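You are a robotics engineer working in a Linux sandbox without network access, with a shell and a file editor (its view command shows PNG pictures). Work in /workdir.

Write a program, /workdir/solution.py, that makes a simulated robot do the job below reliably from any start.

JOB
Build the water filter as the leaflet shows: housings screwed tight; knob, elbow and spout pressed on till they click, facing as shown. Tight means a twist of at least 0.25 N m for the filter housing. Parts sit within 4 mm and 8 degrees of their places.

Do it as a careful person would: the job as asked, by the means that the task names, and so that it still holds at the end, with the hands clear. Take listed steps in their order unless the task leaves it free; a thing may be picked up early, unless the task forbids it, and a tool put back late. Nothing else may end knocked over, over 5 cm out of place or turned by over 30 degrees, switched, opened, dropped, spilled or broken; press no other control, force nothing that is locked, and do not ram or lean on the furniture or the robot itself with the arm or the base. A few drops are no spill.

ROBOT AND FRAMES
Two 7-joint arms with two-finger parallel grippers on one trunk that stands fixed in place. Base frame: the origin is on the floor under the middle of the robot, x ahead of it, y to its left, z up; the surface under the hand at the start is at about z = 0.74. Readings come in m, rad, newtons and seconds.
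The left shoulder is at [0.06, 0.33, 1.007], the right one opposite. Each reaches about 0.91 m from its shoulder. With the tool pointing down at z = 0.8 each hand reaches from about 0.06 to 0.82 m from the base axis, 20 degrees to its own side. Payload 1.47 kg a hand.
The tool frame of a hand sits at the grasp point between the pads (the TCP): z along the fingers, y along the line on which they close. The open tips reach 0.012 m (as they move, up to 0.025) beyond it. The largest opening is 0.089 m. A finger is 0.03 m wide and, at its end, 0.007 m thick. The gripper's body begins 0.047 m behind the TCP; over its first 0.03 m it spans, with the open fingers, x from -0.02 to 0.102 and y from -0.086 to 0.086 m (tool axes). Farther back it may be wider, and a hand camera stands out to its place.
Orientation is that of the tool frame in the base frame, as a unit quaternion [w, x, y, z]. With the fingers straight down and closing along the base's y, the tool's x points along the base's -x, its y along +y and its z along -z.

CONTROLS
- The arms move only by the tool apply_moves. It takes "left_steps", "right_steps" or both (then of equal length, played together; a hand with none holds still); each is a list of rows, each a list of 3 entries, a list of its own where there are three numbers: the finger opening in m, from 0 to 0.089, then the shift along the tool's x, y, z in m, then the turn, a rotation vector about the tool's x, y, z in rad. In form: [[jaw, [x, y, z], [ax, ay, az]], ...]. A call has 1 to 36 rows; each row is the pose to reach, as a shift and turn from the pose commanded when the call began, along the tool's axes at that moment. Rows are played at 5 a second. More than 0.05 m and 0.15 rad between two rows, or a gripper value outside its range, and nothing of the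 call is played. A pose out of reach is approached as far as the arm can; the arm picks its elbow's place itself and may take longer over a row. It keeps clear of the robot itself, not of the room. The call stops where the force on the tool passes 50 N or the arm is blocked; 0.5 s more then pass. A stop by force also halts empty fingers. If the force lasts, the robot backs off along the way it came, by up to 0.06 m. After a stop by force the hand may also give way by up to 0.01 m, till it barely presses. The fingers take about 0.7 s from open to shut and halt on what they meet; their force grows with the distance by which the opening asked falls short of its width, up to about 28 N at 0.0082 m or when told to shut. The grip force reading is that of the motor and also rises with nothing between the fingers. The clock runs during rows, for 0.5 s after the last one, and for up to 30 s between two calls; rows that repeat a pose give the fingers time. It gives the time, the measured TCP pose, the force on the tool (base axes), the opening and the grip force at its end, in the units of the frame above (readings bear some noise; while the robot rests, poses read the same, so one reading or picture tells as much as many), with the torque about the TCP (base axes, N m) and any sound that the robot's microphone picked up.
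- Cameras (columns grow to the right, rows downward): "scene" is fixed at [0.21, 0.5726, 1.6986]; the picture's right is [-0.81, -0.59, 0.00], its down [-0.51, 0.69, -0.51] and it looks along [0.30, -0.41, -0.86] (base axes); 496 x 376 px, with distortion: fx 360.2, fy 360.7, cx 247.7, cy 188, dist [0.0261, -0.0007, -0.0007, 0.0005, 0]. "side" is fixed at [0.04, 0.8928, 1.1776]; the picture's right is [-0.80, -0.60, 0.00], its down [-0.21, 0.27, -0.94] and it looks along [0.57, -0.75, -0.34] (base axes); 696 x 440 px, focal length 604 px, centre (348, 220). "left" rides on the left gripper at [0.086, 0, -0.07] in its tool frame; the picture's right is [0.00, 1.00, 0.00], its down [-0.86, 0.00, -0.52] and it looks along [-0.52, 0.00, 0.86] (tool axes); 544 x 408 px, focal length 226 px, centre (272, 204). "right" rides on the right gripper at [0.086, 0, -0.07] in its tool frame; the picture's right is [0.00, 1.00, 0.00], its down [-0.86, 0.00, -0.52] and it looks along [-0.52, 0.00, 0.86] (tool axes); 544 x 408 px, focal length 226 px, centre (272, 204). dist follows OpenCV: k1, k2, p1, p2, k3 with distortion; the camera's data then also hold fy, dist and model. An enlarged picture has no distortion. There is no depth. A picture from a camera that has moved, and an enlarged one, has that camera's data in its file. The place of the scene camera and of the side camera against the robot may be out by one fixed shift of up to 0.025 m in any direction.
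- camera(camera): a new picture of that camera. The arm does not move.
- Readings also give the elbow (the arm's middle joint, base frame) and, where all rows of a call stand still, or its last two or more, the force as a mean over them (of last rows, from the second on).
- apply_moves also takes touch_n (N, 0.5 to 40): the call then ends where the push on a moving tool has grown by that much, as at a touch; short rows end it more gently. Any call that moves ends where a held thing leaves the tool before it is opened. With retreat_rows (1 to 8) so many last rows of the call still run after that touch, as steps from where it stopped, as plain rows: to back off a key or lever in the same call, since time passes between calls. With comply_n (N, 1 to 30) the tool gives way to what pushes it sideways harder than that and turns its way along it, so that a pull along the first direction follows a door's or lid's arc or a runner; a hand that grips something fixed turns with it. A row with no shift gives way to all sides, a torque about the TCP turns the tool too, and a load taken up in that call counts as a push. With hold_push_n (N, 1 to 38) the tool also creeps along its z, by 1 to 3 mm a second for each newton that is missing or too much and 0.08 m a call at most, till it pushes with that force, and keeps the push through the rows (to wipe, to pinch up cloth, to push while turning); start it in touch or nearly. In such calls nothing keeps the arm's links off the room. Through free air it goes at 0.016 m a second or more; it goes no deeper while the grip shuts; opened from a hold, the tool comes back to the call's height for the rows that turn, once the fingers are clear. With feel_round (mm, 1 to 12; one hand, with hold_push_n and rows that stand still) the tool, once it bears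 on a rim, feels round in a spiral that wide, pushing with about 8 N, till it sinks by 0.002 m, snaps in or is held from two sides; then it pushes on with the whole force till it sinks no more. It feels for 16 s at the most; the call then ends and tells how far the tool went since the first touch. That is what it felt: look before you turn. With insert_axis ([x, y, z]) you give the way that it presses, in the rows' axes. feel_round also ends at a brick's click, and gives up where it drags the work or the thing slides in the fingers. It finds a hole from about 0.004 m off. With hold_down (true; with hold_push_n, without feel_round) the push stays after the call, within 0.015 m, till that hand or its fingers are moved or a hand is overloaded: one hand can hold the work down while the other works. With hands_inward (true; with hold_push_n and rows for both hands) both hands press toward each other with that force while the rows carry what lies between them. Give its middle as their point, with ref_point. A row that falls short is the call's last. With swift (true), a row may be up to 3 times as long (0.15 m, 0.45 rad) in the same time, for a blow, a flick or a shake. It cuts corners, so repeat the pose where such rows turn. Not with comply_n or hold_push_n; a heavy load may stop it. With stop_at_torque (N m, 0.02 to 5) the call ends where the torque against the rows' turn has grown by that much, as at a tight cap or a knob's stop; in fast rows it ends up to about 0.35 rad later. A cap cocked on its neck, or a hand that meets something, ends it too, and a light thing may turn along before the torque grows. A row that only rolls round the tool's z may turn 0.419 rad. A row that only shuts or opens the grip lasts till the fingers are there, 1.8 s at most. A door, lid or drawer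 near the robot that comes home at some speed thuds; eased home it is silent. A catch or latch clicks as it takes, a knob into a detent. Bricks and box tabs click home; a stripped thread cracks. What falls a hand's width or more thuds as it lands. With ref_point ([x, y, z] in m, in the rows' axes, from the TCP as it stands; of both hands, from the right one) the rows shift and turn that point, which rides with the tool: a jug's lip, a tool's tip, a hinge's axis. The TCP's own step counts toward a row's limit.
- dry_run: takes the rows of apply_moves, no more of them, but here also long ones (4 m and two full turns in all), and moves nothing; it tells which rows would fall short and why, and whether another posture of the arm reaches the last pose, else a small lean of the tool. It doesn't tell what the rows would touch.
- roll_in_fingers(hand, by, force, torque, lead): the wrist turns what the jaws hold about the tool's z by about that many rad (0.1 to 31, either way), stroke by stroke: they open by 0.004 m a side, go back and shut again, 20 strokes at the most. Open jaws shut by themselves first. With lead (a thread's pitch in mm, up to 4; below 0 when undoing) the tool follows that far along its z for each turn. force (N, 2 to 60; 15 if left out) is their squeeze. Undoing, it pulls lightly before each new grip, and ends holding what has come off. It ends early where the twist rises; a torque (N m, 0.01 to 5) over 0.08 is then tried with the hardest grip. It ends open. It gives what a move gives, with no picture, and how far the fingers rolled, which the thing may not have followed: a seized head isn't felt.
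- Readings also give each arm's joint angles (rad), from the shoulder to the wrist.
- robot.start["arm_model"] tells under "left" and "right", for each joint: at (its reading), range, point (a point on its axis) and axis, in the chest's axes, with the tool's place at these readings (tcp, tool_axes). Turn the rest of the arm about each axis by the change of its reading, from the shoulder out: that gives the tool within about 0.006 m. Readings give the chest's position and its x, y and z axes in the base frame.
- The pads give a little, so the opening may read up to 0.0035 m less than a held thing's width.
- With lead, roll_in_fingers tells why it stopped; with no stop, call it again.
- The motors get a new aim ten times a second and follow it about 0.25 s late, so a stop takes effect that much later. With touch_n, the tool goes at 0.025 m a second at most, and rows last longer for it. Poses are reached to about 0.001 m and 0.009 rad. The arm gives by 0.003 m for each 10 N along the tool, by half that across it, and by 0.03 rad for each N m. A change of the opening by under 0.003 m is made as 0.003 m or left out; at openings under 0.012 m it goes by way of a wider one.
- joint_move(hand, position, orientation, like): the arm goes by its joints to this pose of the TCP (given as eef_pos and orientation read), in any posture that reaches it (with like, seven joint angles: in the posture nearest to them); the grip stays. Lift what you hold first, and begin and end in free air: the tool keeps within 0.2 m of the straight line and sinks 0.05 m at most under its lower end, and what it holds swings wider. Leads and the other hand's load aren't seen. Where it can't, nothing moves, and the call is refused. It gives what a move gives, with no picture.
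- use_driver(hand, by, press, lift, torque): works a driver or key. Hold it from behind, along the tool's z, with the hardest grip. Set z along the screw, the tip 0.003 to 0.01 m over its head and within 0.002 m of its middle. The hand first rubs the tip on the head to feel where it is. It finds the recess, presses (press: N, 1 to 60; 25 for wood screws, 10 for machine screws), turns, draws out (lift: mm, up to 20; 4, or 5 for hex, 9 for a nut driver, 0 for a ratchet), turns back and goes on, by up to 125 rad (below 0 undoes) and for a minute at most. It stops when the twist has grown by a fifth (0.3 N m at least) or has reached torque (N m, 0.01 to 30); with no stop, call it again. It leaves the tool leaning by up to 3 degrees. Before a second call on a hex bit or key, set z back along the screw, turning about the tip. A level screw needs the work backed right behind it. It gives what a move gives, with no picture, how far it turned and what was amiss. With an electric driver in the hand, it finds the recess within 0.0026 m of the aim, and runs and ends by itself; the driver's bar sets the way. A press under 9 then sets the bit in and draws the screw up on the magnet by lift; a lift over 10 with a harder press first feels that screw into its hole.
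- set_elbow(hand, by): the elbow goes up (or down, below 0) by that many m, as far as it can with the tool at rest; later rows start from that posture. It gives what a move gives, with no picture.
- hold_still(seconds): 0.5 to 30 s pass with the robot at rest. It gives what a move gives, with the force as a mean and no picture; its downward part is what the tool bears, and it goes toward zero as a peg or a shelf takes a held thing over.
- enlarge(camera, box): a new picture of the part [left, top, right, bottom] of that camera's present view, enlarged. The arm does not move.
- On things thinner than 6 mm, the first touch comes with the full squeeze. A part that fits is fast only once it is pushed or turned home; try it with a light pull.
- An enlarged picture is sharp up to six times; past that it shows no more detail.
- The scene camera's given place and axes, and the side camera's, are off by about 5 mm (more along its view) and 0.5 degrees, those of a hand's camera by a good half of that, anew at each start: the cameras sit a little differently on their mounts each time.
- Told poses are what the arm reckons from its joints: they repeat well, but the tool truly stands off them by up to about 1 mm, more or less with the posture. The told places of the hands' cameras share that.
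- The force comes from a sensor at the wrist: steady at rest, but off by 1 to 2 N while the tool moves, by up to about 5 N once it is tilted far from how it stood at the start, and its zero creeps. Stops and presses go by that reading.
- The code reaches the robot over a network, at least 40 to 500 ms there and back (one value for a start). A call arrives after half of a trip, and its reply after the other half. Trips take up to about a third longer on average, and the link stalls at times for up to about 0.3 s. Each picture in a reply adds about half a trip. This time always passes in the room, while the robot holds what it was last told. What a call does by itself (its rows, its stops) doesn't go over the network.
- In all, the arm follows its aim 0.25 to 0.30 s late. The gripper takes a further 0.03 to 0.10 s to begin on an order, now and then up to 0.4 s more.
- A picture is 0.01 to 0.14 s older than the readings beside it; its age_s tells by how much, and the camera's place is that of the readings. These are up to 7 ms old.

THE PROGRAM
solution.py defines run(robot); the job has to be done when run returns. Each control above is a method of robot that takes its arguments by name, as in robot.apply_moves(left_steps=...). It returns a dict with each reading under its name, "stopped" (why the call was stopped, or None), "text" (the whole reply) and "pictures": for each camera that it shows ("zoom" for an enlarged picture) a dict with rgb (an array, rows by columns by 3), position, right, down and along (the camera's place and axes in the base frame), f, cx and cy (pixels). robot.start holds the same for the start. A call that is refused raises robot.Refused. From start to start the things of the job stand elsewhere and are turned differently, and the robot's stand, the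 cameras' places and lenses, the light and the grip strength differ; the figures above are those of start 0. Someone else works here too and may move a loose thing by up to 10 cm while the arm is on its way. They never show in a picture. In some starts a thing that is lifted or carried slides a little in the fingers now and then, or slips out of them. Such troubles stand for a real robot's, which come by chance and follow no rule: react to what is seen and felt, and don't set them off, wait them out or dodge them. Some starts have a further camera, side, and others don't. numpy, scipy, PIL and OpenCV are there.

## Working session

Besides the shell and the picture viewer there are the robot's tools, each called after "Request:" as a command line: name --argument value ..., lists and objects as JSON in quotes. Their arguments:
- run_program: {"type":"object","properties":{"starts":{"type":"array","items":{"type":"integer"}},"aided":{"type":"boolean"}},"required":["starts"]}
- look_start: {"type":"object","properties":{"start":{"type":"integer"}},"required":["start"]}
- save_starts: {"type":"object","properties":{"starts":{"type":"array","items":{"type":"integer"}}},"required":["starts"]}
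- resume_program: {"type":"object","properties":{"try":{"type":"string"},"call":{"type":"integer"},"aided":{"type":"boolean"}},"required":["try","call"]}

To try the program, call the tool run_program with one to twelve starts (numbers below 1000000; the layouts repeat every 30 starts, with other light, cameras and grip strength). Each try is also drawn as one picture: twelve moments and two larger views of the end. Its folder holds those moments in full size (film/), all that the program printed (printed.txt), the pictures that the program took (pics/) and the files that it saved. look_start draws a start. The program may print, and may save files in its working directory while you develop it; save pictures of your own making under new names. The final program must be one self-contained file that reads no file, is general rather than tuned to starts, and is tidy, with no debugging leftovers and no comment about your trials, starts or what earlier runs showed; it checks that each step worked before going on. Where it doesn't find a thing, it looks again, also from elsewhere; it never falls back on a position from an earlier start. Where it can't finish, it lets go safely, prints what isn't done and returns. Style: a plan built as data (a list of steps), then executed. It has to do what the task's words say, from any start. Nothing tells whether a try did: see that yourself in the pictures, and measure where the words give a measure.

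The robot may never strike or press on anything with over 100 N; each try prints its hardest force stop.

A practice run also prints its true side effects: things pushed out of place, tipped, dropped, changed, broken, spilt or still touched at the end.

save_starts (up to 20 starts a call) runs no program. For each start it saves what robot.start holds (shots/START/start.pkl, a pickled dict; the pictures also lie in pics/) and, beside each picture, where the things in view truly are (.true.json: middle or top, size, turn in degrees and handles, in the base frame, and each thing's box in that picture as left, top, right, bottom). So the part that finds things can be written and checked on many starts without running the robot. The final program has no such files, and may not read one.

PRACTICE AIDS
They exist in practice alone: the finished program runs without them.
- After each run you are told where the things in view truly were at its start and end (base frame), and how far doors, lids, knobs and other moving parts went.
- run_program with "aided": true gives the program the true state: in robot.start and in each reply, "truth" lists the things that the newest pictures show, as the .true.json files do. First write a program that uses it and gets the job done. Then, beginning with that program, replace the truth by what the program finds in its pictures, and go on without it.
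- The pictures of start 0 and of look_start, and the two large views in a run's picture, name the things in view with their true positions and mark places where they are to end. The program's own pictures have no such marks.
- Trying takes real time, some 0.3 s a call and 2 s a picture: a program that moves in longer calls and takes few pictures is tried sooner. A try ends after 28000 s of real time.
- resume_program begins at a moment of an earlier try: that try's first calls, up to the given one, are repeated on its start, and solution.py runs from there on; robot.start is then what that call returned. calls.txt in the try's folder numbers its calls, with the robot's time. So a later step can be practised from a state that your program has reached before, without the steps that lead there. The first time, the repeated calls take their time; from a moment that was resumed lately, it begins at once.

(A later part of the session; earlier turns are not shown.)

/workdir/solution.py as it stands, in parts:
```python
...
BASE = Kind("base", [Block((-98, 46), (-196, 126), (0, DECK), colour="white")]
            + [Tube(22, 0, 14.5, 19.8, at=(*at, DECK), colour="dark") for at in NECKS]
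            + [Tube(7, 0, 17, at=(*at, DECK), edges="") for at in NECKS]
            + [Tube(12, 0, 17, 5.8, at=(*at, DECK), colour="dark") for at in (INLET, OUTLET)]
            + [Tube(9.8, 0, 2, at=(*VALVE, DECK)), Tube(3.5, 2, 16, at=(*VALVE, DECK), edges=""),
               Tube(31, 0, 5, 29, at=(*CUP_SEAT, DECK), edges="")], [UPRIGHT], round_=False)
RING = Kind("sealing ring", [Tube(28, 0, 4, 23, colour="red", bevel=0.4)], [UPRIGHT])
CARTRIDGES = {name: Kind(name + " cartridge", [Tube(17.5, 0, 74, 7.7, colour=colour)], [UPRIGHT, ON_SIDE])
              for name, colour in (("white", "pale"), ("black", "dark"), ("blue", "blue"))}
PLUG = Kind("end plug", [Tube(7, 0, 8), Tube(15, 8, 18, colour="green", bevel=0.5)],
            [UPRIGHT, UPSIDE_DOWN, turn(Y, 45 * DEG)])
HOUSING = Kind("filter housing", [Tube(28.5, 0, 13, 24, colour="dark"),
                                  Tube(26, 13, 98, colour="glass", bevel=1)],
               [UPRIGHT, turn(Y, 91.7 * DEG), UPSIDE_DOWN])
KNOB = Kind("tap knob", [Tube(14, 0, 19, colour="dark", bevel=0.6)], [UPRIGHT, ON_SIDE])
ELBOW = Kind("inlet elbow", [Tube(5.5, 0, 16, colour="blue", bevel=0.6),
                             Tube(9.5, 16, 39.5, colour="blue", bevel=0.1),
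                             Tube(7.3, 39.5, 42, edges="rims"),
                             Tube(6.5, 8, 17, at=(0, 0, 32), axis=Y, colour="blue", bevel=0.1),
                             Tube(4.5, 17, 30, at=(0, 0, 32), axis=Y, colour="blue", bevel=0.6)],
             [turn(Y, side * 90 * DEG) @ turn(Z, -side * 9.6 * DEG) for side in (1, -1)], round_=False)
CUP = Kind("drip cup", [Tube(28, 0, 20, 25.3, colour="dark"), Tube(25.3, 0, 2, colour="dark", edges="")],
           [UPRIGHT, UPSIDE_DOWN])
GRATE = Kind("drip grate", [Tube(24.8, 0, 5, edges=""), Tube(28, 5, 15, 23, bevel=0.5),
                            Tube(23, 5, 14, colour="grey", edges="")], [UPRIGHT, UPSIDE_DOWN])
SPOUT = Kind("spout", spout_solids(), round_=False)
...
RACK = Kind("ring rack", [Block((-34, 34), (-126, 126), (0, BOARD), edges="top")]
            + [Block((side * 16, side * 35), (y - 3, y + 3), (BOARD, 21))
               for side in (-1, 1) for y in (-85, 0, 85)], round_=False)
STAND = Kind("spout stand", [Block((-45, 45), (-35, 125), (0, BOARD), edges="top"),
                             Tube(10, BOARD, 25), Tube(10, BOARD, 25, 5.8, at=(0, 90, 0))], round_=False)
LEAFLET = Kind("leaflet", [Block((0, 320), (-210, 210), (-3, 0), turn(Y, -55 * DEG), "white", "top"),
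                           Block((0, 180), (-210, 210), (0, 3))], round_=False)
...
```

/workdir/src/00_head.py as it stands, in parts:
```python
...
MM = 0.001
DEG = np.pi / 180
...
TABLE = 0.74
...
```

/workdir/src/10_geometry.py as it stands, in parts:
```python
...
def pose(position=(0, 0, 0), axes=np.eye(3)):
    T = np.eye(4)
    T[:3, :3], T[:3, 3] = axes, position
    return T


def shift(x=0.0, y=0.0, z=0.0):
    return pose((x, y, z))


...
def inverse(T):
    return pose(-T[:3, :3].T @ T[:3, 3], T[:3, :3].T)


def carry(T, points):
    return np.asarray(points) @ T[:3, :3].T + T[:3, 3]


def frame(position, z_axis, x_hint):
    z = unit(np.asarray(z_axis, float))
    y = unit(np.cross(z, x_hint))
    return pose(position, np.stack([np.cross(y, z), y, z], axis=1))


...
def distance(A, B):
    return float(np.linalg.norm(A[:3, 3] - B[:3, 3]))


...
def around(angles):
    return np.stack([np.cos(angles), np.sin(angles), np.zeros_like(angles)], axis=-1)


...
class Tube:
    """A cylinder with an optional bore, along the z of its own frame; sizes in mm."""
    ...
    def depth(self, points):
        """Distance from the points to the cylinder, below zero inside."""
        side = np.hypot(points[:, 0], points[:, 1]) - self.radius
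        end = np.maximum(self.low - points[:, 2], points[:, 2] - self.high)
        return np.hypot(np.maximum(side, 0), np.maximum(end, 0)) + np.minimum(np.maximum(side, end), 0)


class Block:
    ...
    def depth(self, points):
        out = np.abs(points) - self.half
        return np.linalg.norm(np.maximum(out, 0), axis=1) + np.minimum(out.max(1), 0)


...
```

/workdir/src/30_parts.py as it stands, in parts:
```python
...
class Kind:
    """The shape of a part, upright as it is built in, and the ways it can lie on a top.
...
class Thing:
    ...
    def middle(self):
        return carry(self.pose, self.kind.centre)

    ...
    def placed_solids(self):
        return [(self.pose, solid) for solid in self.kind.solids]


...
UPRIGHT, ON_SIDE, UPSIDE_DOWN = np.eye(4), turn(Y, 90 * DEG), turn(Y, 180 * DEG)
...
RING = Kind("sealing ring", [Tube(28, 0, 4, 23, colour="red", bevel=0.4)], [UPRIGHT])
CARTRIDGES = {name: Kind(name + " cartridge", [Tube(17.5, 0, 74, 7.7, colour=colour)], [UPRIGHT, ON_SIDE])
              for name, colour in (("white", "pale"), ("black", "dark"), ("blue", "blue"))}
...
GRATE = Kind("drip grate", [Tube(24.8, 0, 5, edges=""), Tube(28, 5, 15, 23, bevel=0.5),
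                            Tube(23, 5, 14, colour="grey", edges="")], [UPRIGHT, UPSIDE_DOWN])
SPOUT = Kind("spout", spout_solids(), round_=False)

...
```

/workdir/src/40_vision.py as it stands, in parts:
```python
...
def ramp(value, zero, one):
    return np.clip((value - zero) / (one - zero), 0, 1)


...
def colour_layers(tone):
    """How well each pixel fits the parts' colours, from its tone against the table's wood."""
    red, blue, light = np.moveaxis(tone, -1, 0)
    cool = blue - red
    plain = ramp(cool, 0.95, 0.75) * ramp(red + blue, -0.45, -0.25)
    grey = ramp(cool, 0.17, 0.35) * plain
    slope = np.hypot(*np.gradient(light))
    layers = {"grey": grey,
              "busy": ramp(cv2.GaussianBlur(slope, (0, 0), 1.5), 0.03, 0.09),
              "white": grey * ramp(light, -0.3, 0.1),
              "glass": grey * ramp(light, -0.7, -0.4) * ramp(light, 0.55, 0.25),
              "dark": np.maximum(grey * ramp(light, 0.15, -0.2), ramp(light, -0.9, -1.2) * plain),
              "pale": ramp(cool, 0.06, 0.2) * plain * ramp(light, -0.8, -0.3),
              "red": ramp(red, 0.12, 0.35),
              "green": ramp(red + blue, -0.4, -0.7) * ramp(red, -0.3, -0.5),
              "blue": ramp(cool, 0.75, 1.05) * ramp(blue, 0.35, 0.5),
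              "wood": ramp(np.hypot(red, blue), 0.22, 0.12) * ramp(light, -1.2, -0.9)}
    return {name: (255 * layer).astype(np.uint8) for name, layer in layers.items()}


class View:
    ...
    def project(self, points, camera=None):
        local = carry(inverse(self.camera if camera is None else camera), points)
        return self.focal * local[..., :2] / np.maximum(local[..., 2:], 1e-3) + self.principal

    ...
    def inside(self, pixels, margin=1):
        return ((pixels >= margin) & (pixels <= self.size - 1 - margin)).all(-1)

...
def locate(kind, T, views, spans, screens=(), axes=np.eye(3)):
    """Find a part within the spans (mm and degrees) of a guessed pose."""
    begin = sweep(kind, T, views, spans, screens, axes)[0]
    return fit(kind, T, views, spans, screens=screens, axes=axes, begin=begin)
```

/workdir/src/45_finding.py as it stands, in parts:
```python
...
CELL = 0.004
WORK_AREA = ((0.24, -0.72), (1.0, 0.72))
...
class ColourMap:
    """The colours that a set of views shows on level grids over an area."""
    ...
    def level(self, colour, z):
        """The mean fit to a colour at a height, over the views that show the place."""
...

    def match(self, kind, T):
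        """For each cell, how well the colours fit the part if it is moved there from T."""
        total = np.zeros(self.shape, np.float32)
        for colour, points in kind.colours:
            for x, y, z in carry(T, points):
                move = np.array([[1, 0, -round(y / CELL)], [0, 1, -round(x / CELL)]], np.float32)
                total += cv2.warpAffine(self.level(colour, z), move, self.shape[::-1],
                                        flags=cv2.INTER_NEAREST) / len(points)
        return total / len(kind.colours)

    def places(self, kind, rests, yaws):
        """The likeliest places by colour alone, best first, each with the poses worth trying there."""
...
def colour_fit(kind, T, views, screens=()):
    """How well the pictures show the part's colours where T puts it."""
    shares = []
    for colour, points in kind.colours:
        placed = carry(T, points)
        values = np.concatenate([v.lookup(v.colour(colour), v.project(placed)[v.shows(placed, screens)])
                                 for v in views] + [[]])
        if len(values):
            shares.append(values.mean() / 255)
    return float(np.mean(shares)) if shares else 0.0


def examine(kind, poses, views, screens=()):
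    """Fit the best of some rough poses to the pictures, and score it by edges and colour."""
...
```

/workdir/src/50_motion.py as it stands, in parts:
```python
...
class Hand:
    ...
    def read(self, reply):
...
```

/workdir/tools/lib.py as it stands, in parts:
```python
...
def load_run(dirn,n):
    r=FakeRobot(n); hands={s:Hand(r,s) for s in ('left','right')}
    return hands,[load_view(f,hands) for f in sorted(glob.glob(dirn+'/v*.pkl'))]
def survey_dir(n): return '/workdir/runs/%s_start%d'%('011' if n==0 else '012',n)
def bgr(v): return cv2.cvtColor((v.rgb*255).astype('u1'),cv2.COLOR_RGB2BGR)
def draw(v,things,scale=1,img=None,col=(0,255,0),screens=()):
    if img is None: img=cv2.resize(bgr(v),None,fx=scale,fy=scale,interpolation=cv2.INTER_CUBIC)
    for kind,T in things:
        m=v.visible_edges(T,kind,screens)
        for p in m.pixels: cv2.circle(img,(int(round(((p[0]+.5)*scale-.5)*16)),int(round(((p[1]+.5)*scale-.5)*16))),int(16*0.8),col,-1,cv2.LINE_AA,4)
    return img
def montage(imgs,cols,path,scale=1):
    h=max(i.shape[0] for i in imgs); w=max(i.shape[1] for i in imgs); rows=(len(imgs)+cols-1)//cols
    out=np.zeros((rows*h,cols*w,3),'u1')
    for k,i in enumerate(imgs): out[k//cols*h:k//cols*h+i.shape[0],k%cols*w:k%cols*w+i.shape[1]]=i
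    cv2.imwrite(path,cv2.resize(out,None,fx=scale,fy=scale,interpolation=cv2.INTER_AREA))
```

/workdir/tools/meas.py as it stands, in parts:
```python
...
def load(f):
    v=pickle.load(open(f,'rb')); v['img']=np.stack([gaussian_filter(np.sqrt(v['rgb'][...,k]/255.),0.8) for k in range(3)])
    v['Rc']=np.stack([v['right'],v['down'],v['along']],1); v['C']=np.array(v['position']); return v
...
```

View /tmp/m.png

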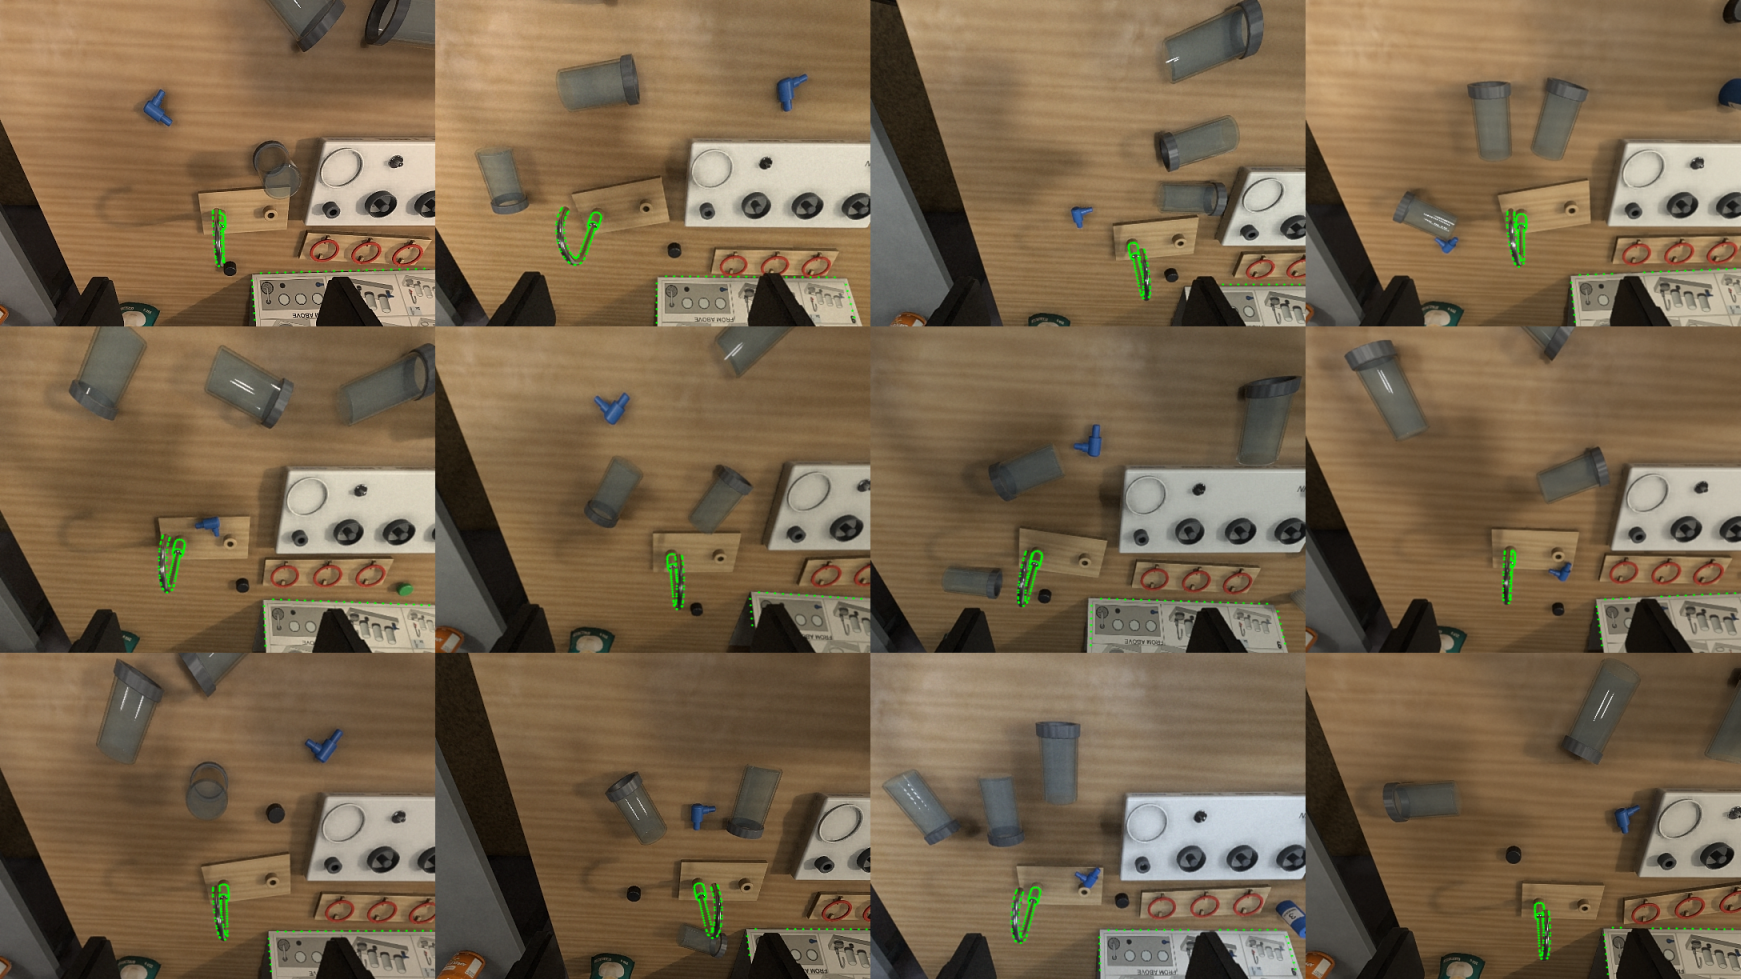

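```bash
cd /workdir; python3 - <<'E'
s=open('src/45_finding.py').read()
s=s.replace('''        if len(values):
            shares.append(values.mean() / 255)
    return float(np.mean(shares)) if shares else 0.0
''','''        shares.append(values.sum() / 255 / (len(values) + 0.2 * len(points)))
    return float(np.mean(shares))
''')
open('src/45_finding.py','w').write(s)
E
cat > src/47_scene.py <<'E'


# ---------------------------------------------------------------- what is where

EVERY_YAW = np.arange(0, 360, 15) * DEG
SURE = 0.33
LOOSE_KINDS = [*CARTRIDGES.values(), *[PLUG] * 3, *[HOUSING] * 3, KNOB, ELBOW, CUP, GRATE]


def overlap(a, b):
    """How deep the surface of one thing lies inside the other."""
    if np.linalg.norm(a.middle - b.middle) > a.kind.reach + b.kind.reach:
        return 0.0
    points = carry(a.pose, np.vstack([a.kind.cloud, a.kind.centre]))
    return -min(s.depth(carry(inverse(b.pose @ s.pose), points)).min() for s in b.kind.solids)


class Scene:
    """The things on the table, as last seen."""

    def __init__(self):
        self.things = []
        self.clutter = np.zeros((0, 3))

    def every(self, *kinds):
        return [thing for thing in self.things if thing.kind in kinds]

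    def screens(self, but=()):
        """The solids that can hide things; the clear housings do not count."""
        return [pair for thing in self.things if thing not in but for pair in thing.placed_solids()
                if pair[1].colour != "glass"]

    def floor(self, point):
        """The height of the top on which a thing would rest at this point."""
        for thing in self.every(BASE, RACK, STAND):
            plate = thing.kind.solids[0]
            if (np.abs(carry(inverse(thing.pose @ plate.pose), point)[:2]) < plate.half[:2]).all():
                return thing.pose[2, 3] + 2 * plate.half[2]
        return TABLE

    def candidates(self, kind, colours, views, count, but=(), rests=None, yaws=EVERY_YAW):
        """Examined poses for a kind, at the places that its colours suggest."""
        finds, others = [], [thing for thing in self.things if thing not in but]
        for poses in colours.places(kind, rests or [shift(z=TABLE) @ T for T in kind.rests], yaws):
            if not rests:
                poses = [shift(z=self.floor(carry(T, kind.centre)) - TABLE) @ T for T in poses]
            poses = [T for T in poses if all(overlap(Thing(kind, T), other) < 8 * MM for other in others)]
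            if poses:
                finds.append(examine(kind, poses, views, self.screens(but)))
            if len(finds) == count:
                break
        return finds

    def claim(self, wanted, finds):
        """Give the best finds that do not overlap to the things wanted; gives those left without."""
        wanted, taken = list(wanted), []
        for find in sorted(finds, key=lambda find: -find.score):
            here = Thing(find.kind, find.pose)
            suitors = [thing for thing in wanted if thing.kind is find.kind]
            if find.score > SURE and suitors and all(max(overlap(here, t), overlap(t, here)) < 4 * MM
                                                     and distance(t.pose, here.pose) > 0.012 for t in taken):
                thing = min(suitors, key=lambda thing: np.linalg.norm(thing.middle - here.middle))
                thing.pose = find.pose
                wanted.remove(thing)
                taken.append(thing)
        self.things += [thing for thing in taken if thing not in self.things]
        return wanted

    def search(self, wanted, views, area=WORK_AREA, **how):
        """Look for the things in the pictures; gives those that were not found."""
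        colours = ColourMap(views, area, self.screens(wanted + self.every(RACK, STAND)))
        kinds = [thing.kind for thing in wanted]
        finds = [find for kind in dict.fromkeys(kinds)
                 for find in self.candidates(kind, colours, views, kinds.count(kind) + 4, wanted, **how)]
        self.finds = finds
        return self.claim(wanted, finds)

    def take_stock(self, views):
        """Find whatever is still missing, the large things first; gives the names of those not found."""
        def lacking(kinds):
            return [Thing(kind, np.eye(4)) for kind in dict.fromkeys(kinds)
                    for _ in range(kinds.count(kind) - len(self.every(kind)))]

        facing = np.arange(-30, 31, 5) * DEG
        missing = []
        for kinds, height in (([BASE], 0), ([RING] * 3, 20 * MM), ([LEAFLET], 0), ([SPOUT], 25 * MM)):
            missing += self.search(lacking(kinds), views, rests=[shift(z=TABLE + height)], yaws=facing)
        rings, spouts = sorted(self.every(RING), key=lambda ring: ring.middle[1]), self.every(SPOUT)
        if len(rings) == 3 and not self.every(RACK):
            across = np.cross(rings[2].middle - rings[0].middle, Z)
            self.things.append(Thing(RACK, frame((*rings[1].middle[:2], TABLE), Z, across)))
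        if spouts and not self.every(STAND):
            self.things.append(Thing(STAND, locate(STAND, spouts[0].pose @ inverse(IN_STAND), views,
                                                   (2, 2, 0, 0, 0, 6))[0]))
        missing += self.search(lacking(LOOSE_KINDS), views)
        return [thing.kind.name for thing in missing]
E
cat > tools/evalscene.py <<'E'
exec(open('/workdir/tools/lib.py').read())
cal=pickle.load(open('/workdir/exp/calib.pkl','rb'))
im=[]; scenes={}
for n in map(int,sys.argv[1:]):
    H,V=load_run(survey_dir(n),n); truth=pickle.load(open(survey_dir(n)+'/truth.pkl','rb'))
    for s in H: H[s].lens_error,B,H[s].wood=cal[n,s]
    W=V[:4]+V[8:12]; S=Scene(); t=time.time(); miss=S.take_stock(W)
    line=[]
    for th in S.things:
        c=[np.array(q['centre']) for q in truth if q['name']==th.kind.name]
        if c:
            e=min(np.linalg.norm(th.middle-q) for q in c)
            if e>0.004: line.append('%s off %.0f'%(th.kind.name,e*1000))
    good={};bad={}
    for f in S.finds:
        c=[np.array(q['centre']) for q in truth if q['name']==f.kind.name]
        ok=min(np.linalg.norm(carry(f.pose,f.kind.centre)-q) for q in c)<0.012
        (good if ok else bad).setdefault(f.kind.name[:9],[]).append(round(float(f.score),2))
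    print(n,round(time.time()-t),'s miss',miss,line,' | '.join('%s %s/%s'%(k,','.join(map(str,good.get(k,[]))),max(bad.get(k,[0]))) for k in dict.fromkeys(list(good)+list(bad))),flush=True)
E
(python3 tools/evalscene.py 0 1 2 3 4 5 > /tmp/o1 2>&1 & python3 tools/evalscene.py 6 7 8 9 10 11 > /tmp/o2 2>&1; wait); cat /tmp/o1 /tmp/o2
```

```text
0 10 s miss ['white cartridge', 'filter housing', 'filter housing', 'drip cup'] ['tap knob off 683'] black car 0.66/0.36 | blue cart 0.66/0.25 | end plug 0.65,0.65,0.57/0.45 | filter ho 0.74/0.28 | inlet elb 0.83/0.26 | drip cup 0.44/0.25 | drip grat 0.64/0.59 | white car /0.34 | tap knob /0.49
1 10 s miss ['white cartridge', 'black cartridge'] ['drip grate off 4', 'tap knob off 515'] blue cart 0.76/0.16 | end plug 0.85,0.85,0.77/0.26 | filter ho 0.69,0.62,0.62/0.16 | inlet elb 0.61/0.3 | drip cup 0.66/0.26 | drip grat 0.5/0.56 | white car /0.54 | black car /0.25 | tap knob /0.43
2 10 s miss ['white cartridge', 'filter housing', 'drip cup', 'drip grate'] [] black car 0.85/0.39 | blue cart 0.78/0.18 | end plug 0.69,0.73,0.74/0 | filter ho 0.63,0.64/0.2 | tap knob 0.77/0.49 | inlet elb 0.73/0.43 | white car /0.3 | drip cup /0.24 | drip grat /0.22
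3 10 s miss ['white cartridge', 'tap knob'] [] black car 0.85/0.33 | blue cart 0.87/0.13 | end plug 0.77,0.86,0.78/0.45 | filter ho 0.68,0.76,0.76/0.23 | inlet elb 0.69/0.27 | drip cup 0.73/0.21 | drip grat 0.58/0.59 | white car /0.31 | tap knob /0.36
4 10 s miss ['drip grate'] [] white car 0.83/0.47 | black car 0.9/0.26 | blue cart 0.89/0.13 | end plug 0.79,0.79,0.77,0.71/0.33 | filter ho 0.76,0.76,0.59/0.44 | tap knob 0.82/0.33 | inlet elb 0.76,0.75/0.27 | drip cup 0.75/0.33 | drip grat /0.62
5 10 s miss ['filter housing', 'drip cup'] ['drip grate off 239', 'white cartridge off 200'] black car 0.69/0.28 | blue cart 0.56/0.17 | end plug 0.73,0.69,0.79/0.59 | filter ho 0.63,0.67/0.2 | tap knob 0.69/0.42 | inlet elb 0.72/0.28 | white car /0.4 | drip cup /0.25 | drip grat /0.52
6 11 s miss ['black cartridge', 'tap knob', 'drip grate'] [] white car 0.81/0.47 | blue cart 0.81/0.25 | end plug 0.82,0.77,0.73/0.36 | filter ho 0.61,0.52,0.59/0.22 | inlet elb 0.68/0.41 | drip cup 0.67/0.24 | black car /0.27 | tap knob /0.37 | drip grat /0.62
7 11 s miss ['black cartridge', 'filter housing', 'filter housing', 'drip cup'] ['drip grate off 279', 'white cartridge off 199'] blue cart 0.66/0.18 | end plug 0.7,0.77,0.84/0.45 | filter ho 0.82/0.23 | tap knob 0.78/0.43 | inlet elb 0.71/0.28 | drip grat 0.59/0.64 | white car /0.37 | black car /0.25 | drip cup /0.22
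8 10 s miss ['white cartridge', 'filter housing'] ['tap knob off 570'] black car 0.88/0.32 | blue cart 0.87/0.18 | end plug 0.77,0.79,0.73/0.44 | filter ho 0.76,0.7/0.22 | inlet elb 0.77/0.41 | drip cup 0.68/0.22 | drip grat 0.64/0.65 | white car /0.49 | tap knob /0.41
9 10 s miss ['filter housing', 'tap knob'] ['drip grate off 88', 'white cartridge off 654', 'black cartridge off 1172', 'drip cup off 1004'] blue cart 0.88/0.18 | end plug 0.77,0.76,0.6/0.44 | filter ho 0.63,0.69/0.36 | inlet elb 0.64/0.29 | drip grat 0.58/0.59 | white car /0.43 | black car /0.41 | tap knob /0.44 | drip cup /0.36
10 11 s miss [] [] white car 0.78/0.32 | black car 0.87/0.32 | blue cart 0.75/0.19 | end plug 0.89,0.85,0.81/0.29 | filter ho 0.68,0.65,0.67/0.22 | tap knob 0.76/0.43 | inlet elb 0.74/0.45 | drip cup 0.65/0.28 | drip grat 0.63/0.57
11 10 s miss ['white cartridge', 'filter housing', 'tap knob', 'drip cup'] ['drip grate off 202'] black car 0.85/0.28 | blue cart 0.8/0.23 | end plug 0.87,0.83,0.74/0.42 | filter ho 0.61,0.72/0.17 | inlet elb 0.75/0.28 | white car /0.3 | tap knob /0.37 | drip cup /0.2 | drip grat /0.63
```

```bash
cd /workdir; python3 - <<'E'
s=open('src/45_finding.py').read()
s=s.replace('''    def match(self, kind, T):
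        """For each cell, how well the colours fit the part if it is moved there from T."""
        total = np.zeros(self.shape, np.float32)
        for colour, points in kind.colours:
            for x, y, z in carry(T, points):
                move = np.array([[1, 0, -round(y / CELL)], [0, 1, -round(x / CELL)]], np.float32)
                total += cv2.warpAffine(self.level(colour, z), move, self.shape[::-1],
                                        flags=cv2.INTER_NEAREST) / len(points)
        return total / len(kind.colours)
''','''    def share(self, colour, points):
        """For each cell, how well the points fit a colour if their origin is moved there."""
        total = np.zeros(self.shape, np.float32)
        for x, y, z in points:
            move = np.array([[1, 0, -round(y / CELL)], [0, 1, -round(x / CELL)]], np.float32)
            total += cv2.warpAffine(self.level(colour, z), move, self.shape[::-1], flags=cv2.INTER_NEAREST)
        return total / len(points)

    def match(self, kind, T):
        shares = [self.share(colour, carry(T, points)) for colour, points in kind.colours]
        if kind.reach < 0.1:
            halo = around(np.arange(12) * np.pi / 6) * (kind.reach + 0.012) + TABLE * Z
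            return (np.mean(shares, axis=0) + np.min(shares, axis=0)) / 2 * np.sqrt(self.share("ground", halo))
        return np.mean(shares, axis=0)
''')
open('src/45_finding.py','w').write(s)
s=open('src/40_vision.py').read()
s=s.replace('''    return {name: (255''','''    layers["ground"] = np.maximum(layers["wood"], grey * ramp(light, 0.0, 0.3))
    return {name: (255''')
open('src/40_vision.py','w').write(s)
s=open('src/47_scene.py').read()
s=s.replace("self.screens(wanted + self.every(RACK, STAND)))","[p for t in self.every(LEAFLET) for p in t.placed_solids()])")
open('src/47_scene.py','w').write(s)
s=open('src/30_parts.py').read()
s=s.replace('''edges="")], [UPRIGHT, UPSIDE_DOWN])
SPOUT''','''edges="")], [UPRIGHT, UPSIDE_DOWN],
             hints=[Tube(23, 13, 15, colour="busy")])
SPOUT''')
open('src/30_parts.py','w').write(s)
E
(python3 tools/evalscene.py 0 1 2 3 4 5 > /tmp/o1 2>&1 & python3 tools/evalscene.py 6 7 8 9 10 11 > /tmp/o2 2>&1; wait); cat /tmp/o1 /tmp/o2
```

```text
0 11 s miss ['white cartridge', 'drip grate'] [] black car 0.66/0.36 | blue cart 0.66/0.25 | end plug 0.65,0.57,0.65/0.44 | filter ho 0.74,0.59,0.61/0.18 | tap knob 0.87/0.49 | inlet elb 0.83/0.3 | drip cup 0.44/0.25 | white car /0.29 | drip grat /0.35
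1 11 s miss ['drip grate'] ['white cartridge off 467'] black car 0.77/0.32 | blue cart 0.76/0.16 | end plug 0.77,0.85,0.85/0.34 | filter ho 0.62,0.69,0.62/0.37 | tap knob 0.83/0.38 | inlet elb 0.61/0.3 | drip cup 0.66/0.26 | white car /0.36 | drip grat /0.24
2 11 s miss ['white cartridge', 'drip grate'] [] black car 0.86/0.48 | blue cart 0.78/0.18 | end plug 0.69,0.73,0.74/0 | filter ho 0.71,0.64,0.63/0.33 | tap knob 0.78/0.4 | inlet elb 0.73,0.42/0.43 | drip cup 0.58/0.27 | white car /0.14 | drip grat /0.4
3 10 s miss ['white cartridge', 'drip grate'] ['tap knob off 281'] black car 0.86/0.24 | blue cart 0.87/0.13 | end plug 0.86,0.77,0.78/0.34 | filter ho 0.68,0.76,0.76,0.32/0.15 | inlet elb 0.72,0.46/0.27 | drip cup 0.73/0.4 | white car /0.28 | tap knob /0.45 | drip grat /0.29
4 10 s miss ['white cartridge'] [] black car 0.9/0.23 | blue cart 0.89/0.13 | end plug 0.79,0.77,0.71/0.32 | filter ho 0.76,0.76,0.59/0.13 | tap knob 0.82/0.45 | inlet elb 0.76,0.75/0.25 | drip cup 0.75/0.26 | drip grat 0.66/0.25 | white car /0.27
5 12 s miss ['drip grate'] ['white cartridge off 200'] black car 0.69/0.28 | blue cart 0.56/0.17 | end plug 0.73,0.69,0.79/0.36 | filter ho 0.63,0.67,0.7/0.32 | tap knob 0.69/0.42 | inlet elb 0.72/0.28 | drip cup 0.59/0.22 | white car /0.41 | drip grat /0.28
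6 11 s miss ['drip grate'] ['white cartridge off 356'] black car 0.7/0.32 | blue cart 0.81/0.25 | end plug 0.77,0.82,0.73/0.35 | filter ho 0.61,0.52,0.6/0.19 | tap knob 0.8/0.43 | inlet elb 0.68/0.27 | drip cup 0.67/0.24 | white car /0.47 | drip grat /0.26
7 12 s miss ['drip grate'] ['white cartridge off 201'] black car 0.66/0.26 | blue cart 0.66/0.18 | end plug 0.7,0.84,0.77/0.41 | filter ho 0.82,0.79,0.62/0.18 | tap knob 0.79/0.43 | inlet elb 0.69/0.28 | drip cup 0.56/0.21 | white car /0.35 | drip grat /0.24
8 11 s miss ['white cartridge', 'drip grate'] [] black car 0.88/0.37 | blue cart 0.87/0.18 | end plug 0.79,0.77,0.73/0.5 | filter ho 0.76,0.69,0.74/0.19 | tap knob 0.7/0.4 | inlet elb 0.77/0.41 | drip cup 0.68/0.4 | white car /0.29 | drip grat /0.27
9 10 s miss ['white cartridge'] [] black car 0.86/0.3 | blue cart 0.88/0.22 | end plug 0.77,0.76,0.6/0.35 | filter ho 0.69,0.63,0.64/0.45 | tap knob 0.74/0.44 | inlet elb 0.7/0.31 | drip cup 0.7/0.28 | drip grat 0.55/0.37 | white car /0.24
10 10 s miss ['drip grate'] ['white cartridge off 597'] black car 0.87/0.32 | blue cart 0.76/0.19 | end plug 0.85,0.89,0.81/0.3 | filter ho 0.68,0.65,0.67/0.18 | tap knob 0.76/0.36 | inlet elb 0.74/0.45 | drip cup 0.65/0.28 | white car /0.36 | drip grat /0.29
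11 11 s miss ['white cartridge', 'drip grate'] [] black car 0.84/0.39 | blue cart 0.8/0.23 | end plug 0.83,0.84,0.74/0.67 | filter ho 0.62,0.72,0.27,0.49/0.15 | tap knob 0.89/0.42 | inlet elb 0.75/0.33 | drip cup 0.7/0.49 | white car /0.2 | drip grat /0.28
```

```bash
cd /workdir; python3 - <<'E'
s=open('src/47_scene.py').read()
old=s[s.index("        finds, others = [], ["):s.index("    def claim")]
new='''        finds, others = [], [thing for thing in self.things if thing not in but]
        left = {False: count, True: 3}
        for poses in colours.places(kind, rests or [shift(z=TABLE) @ T for T in kind.rests], yaws):
            rise = 0 if rests or not poses else self.floor(carry(poses[0], kind.centre)) - TABLE
            poses = [shift(z=rise) @ T for T in poses if left[rise > 0]]
            poses = [T for T in poses if all(overlap(Thing(kind, T), other) < 8 * MM for other in others)]
            if poses:
                finds.append(examine(kind, poses, views, self.screens(but)))
                left[rise > 0] -= 1
            if not left[False]:
                break
        return finds

'''
s=s.replace(old,new)
open('src/47_scene.py','w').write(s)
s=open('src/30_parts.py').read()
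old=s[s.index("CARTRIDGES = "):s.index("PLUG = ")]
new='''CARTRIDGES = {name: Kind(name + " cartridge", [Tube(17.5, 0, 74, 7.7, colour=side)], [UPRIGHT, ON_SIDE],
                         hints=[Tube(17.5, 72, 74, 7.7, colour=top)])
              for name, side, top in (("white", "pale", "white"), ("black", "dark", "grey"), ("blue", "blue", "blue"))}
'''
s=s.replace(old,new)
open('src/30_parts.py','w').write(s)
s=open('tools/evalscene.py').read()
s=s.replace("        (good if ok","        if not ok and f.score>0.5: line.append((f.kind.name,carry(f.pose,f.kind.centre).round(3).tolist(),round(f.pose[2,2],1)))\n        (good if ok")
open('tools/evalscene.py','w').write(s)
E
(python3 tools/evalscene.py 0 1 2 3 4 5 > /tmp/o1 2>&1 & python3 tools/evalscene.py 6 7 8 9 10 11 > /tmp/o2 2>&1; wait); cat /tmp/o1 /tmp/o2
```

```text
0 14 s miss [] ['drip grate off 12'] white car 0.7/0.33 | black car 0.66/0.26 | blue cart 0.66/0.23 | end plug 0.65,0.57,0.65/0.44 | filter ho 0.74,0.59,0.61/0.2 | tap knob 0.87/0.49 | inlet elb 0.83/0.3 | drip cup 0.44/0.25 | drip grat /0.38
1 14 s miss [] ['drip grate off 7'] white car 0.76/0.34 | black car 0.8/0.27 | blue cart 0.77/0.2 | end plug 0.77,0.85,0.85/0.34 | filter ho 0.62,0.69,0.62/0.37 | tap knob 0.83/0.38 | inlet elb 0.61/0.3 | drip cup 0.66/0.26 | drip grat 0.34/0.34
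2 15 s miss [] [] white car 0.81/0.31 | black car 0.84/0.35 | blue cart 0.78,0.76/0.17 | end plug 0.69,0.73,0.74/0 | filter ho 0.71,0.64,0.63/0.33 | tap knob 0.78/0.4 | inlet elb 0.73,0.42/0.43 | drip cup 0.58/0.27 | drip grat 0.68,0.43/0.4
3 18 s miss [] ['tap knob off 281'] white car 0.79/0.27 | black car 0.86/0.3 | blue cart 0.87,0.28/0.16 | end plug 0.86,0.77,0.78/0.34 | filter ho 0.68,0.76,0.76,0.32/0.15 | inlet elb 0.72,0.46/0.27 | drip cup 0.73/0.4 | drip grat 0.48,0.48/0.4 | tap knob /0.45
4 15 s miss [] [] white car 0.84/0.36 | black car 0.9/0.28 | blue cart 0.89,0.89/0.19 | end plug 0.79,0.77,0.71/0.32 | filter ho 0.76,0.76,0.59/0.2 | tap knob 0.82/0.45 | inlet elb 0.76,0.75/0.25 | drip cup 0.75/0.26 | drip grat 0.66/0.34
5 15 s miss [] ['drip grate off 11'] white car 0.72/0.26 | black car 0.69/0.33 | blue cart 0.61/0.28 | end plug 0.73,0.69,0.79/0.36 | filter ho 0.63,0.67,0.7/0.32 | tap knob 0.69/0.42 | inlet elb 0.72/0.28 | drip cup 0.59/0.22 | drip grat 0.37,0.41/0.38
6 13 s miss [] [] white car 0.81/0.42 | black car 0.72/0.31 | blue cart 0.81/0.23 | end plug 0.77,0.82,0.73/0.35 | filter ho 0.61,0.52,0.6/0.36 | tap knob 0.8/0.43 | inlet elb 0.68/0.27 | drip cup 0.67/0.24 | drip grat 0.39,0.43/0.43
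7 15 s miss ['drip grate'] [] white car 0.7/0.32 | black car 0.67/0.25 | blue cart 0.67/0.17 | end plug 0.7,0.84,0.77/0.41 | filter ho 0.82,0.79,0.62/0.18 | tap knob 0.79/0.43 | inlet elb 0.69/0.28 | drip cup 0.56/0.21 | drip grat 0.28/0.41
8 15 s miss [] [('end plug', [0.963, -0.542, 0.751], np.float64(0.7))] white car 0.79/0.36 | black car 0.88/0.35 | blue cart 0.87,0.25/0.17 | end plug 0.79,0.77,0.73/0.5 | filter ho 0.76,0.69,0.74/0.19 | tap knob 0.7/0.44 | inlet elb 0.77/0.41 | drip cup 0.68/0.4 | drip grat 0.4,0.43/0.43
9 13 s miss ['white cartridge'] [] black car 0.84/0.3 | blue cart 0.87,0.87/0.2 | end plug 0.77,0.76,0.6/0.35 | filter ho 0.69,0.63,0.64/0.45 | tap knob 0.74/0.48 | inlet elb 0.7/0.31 | drip cup 0.7/0.28 | drip grat 0.55/0.37 | white car /0.33
10 14 s miss [] ['drip grate off 5'] white car 0.8/0.41 | black car 0.87/0.3 | blue cart 0.78/0.21 | end plug 0.85,0.89,0.81/0.3 | filter ho 0.68,0.65,0.67/0.18 | tap knob 0.76/0.36 | inlet elb 0.74/0.45 | drip cup 0.65/0.28 | drip grat 0.45,0.39/0.5
11 15 s miss [] ['drip grate off 6', ('end plug', [0.994, -0.502, 0.751], np.float64(0.7))] white car 0.82/0.23 | black car 0.85/0.39 | blue cart 0.81/0.21 | end plug 0.83,0.84,0.74/0.67 | filter ho 0.62,0.72,0.27,0.49/0.19 | tap knob 0.89/0.49 | inlet elb 0.75/0.33 | drip cup 0.7/0.49 | drip grat 0.44,0.45/0.39
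```

```bash
cd /workdir; cat > /tmp/a.py <<'E'
exec(open('/workdir/tools/lib.py').read())
cal=pickle.load(open('/workdir/exp/calib.pkl','rb'))
im=[]
for n in (0,1,5,6,7,8,10,11):
    H,V=load_run(survey_dir(n),n); truth=pickle.load(open(survey_dir(n)+'/truth.pkl','rb'))
    for s in H: H[s].lens_error,B,H[s].wood=cal[n,s]
    c=np.array([t['centre'] for t in truth if t['name']=='drip grate'][0]); T=shift(c[0],c[1],TABLE)
    for v in V[:4]:
        p=v.project(c); 
        if not v.inside(p,5): im+=[np.zeros((200,200,3),'u1')]; continue
        a=cv2.resize(bgr(v),None,fx=3,fy=3,interpolation=cv2.INTER_CUBIC)
        if n in (1,7): a=draw(v,[(GRATE,T)],3,a)
        im.append(cv2.getRectSubPix(a,(200,200),tuple(map(float,p*3))))
montage(im,8,'/tmp/m.png',1)
E
python3 /tmp/a.py && echo ok
```

```text
ok
```

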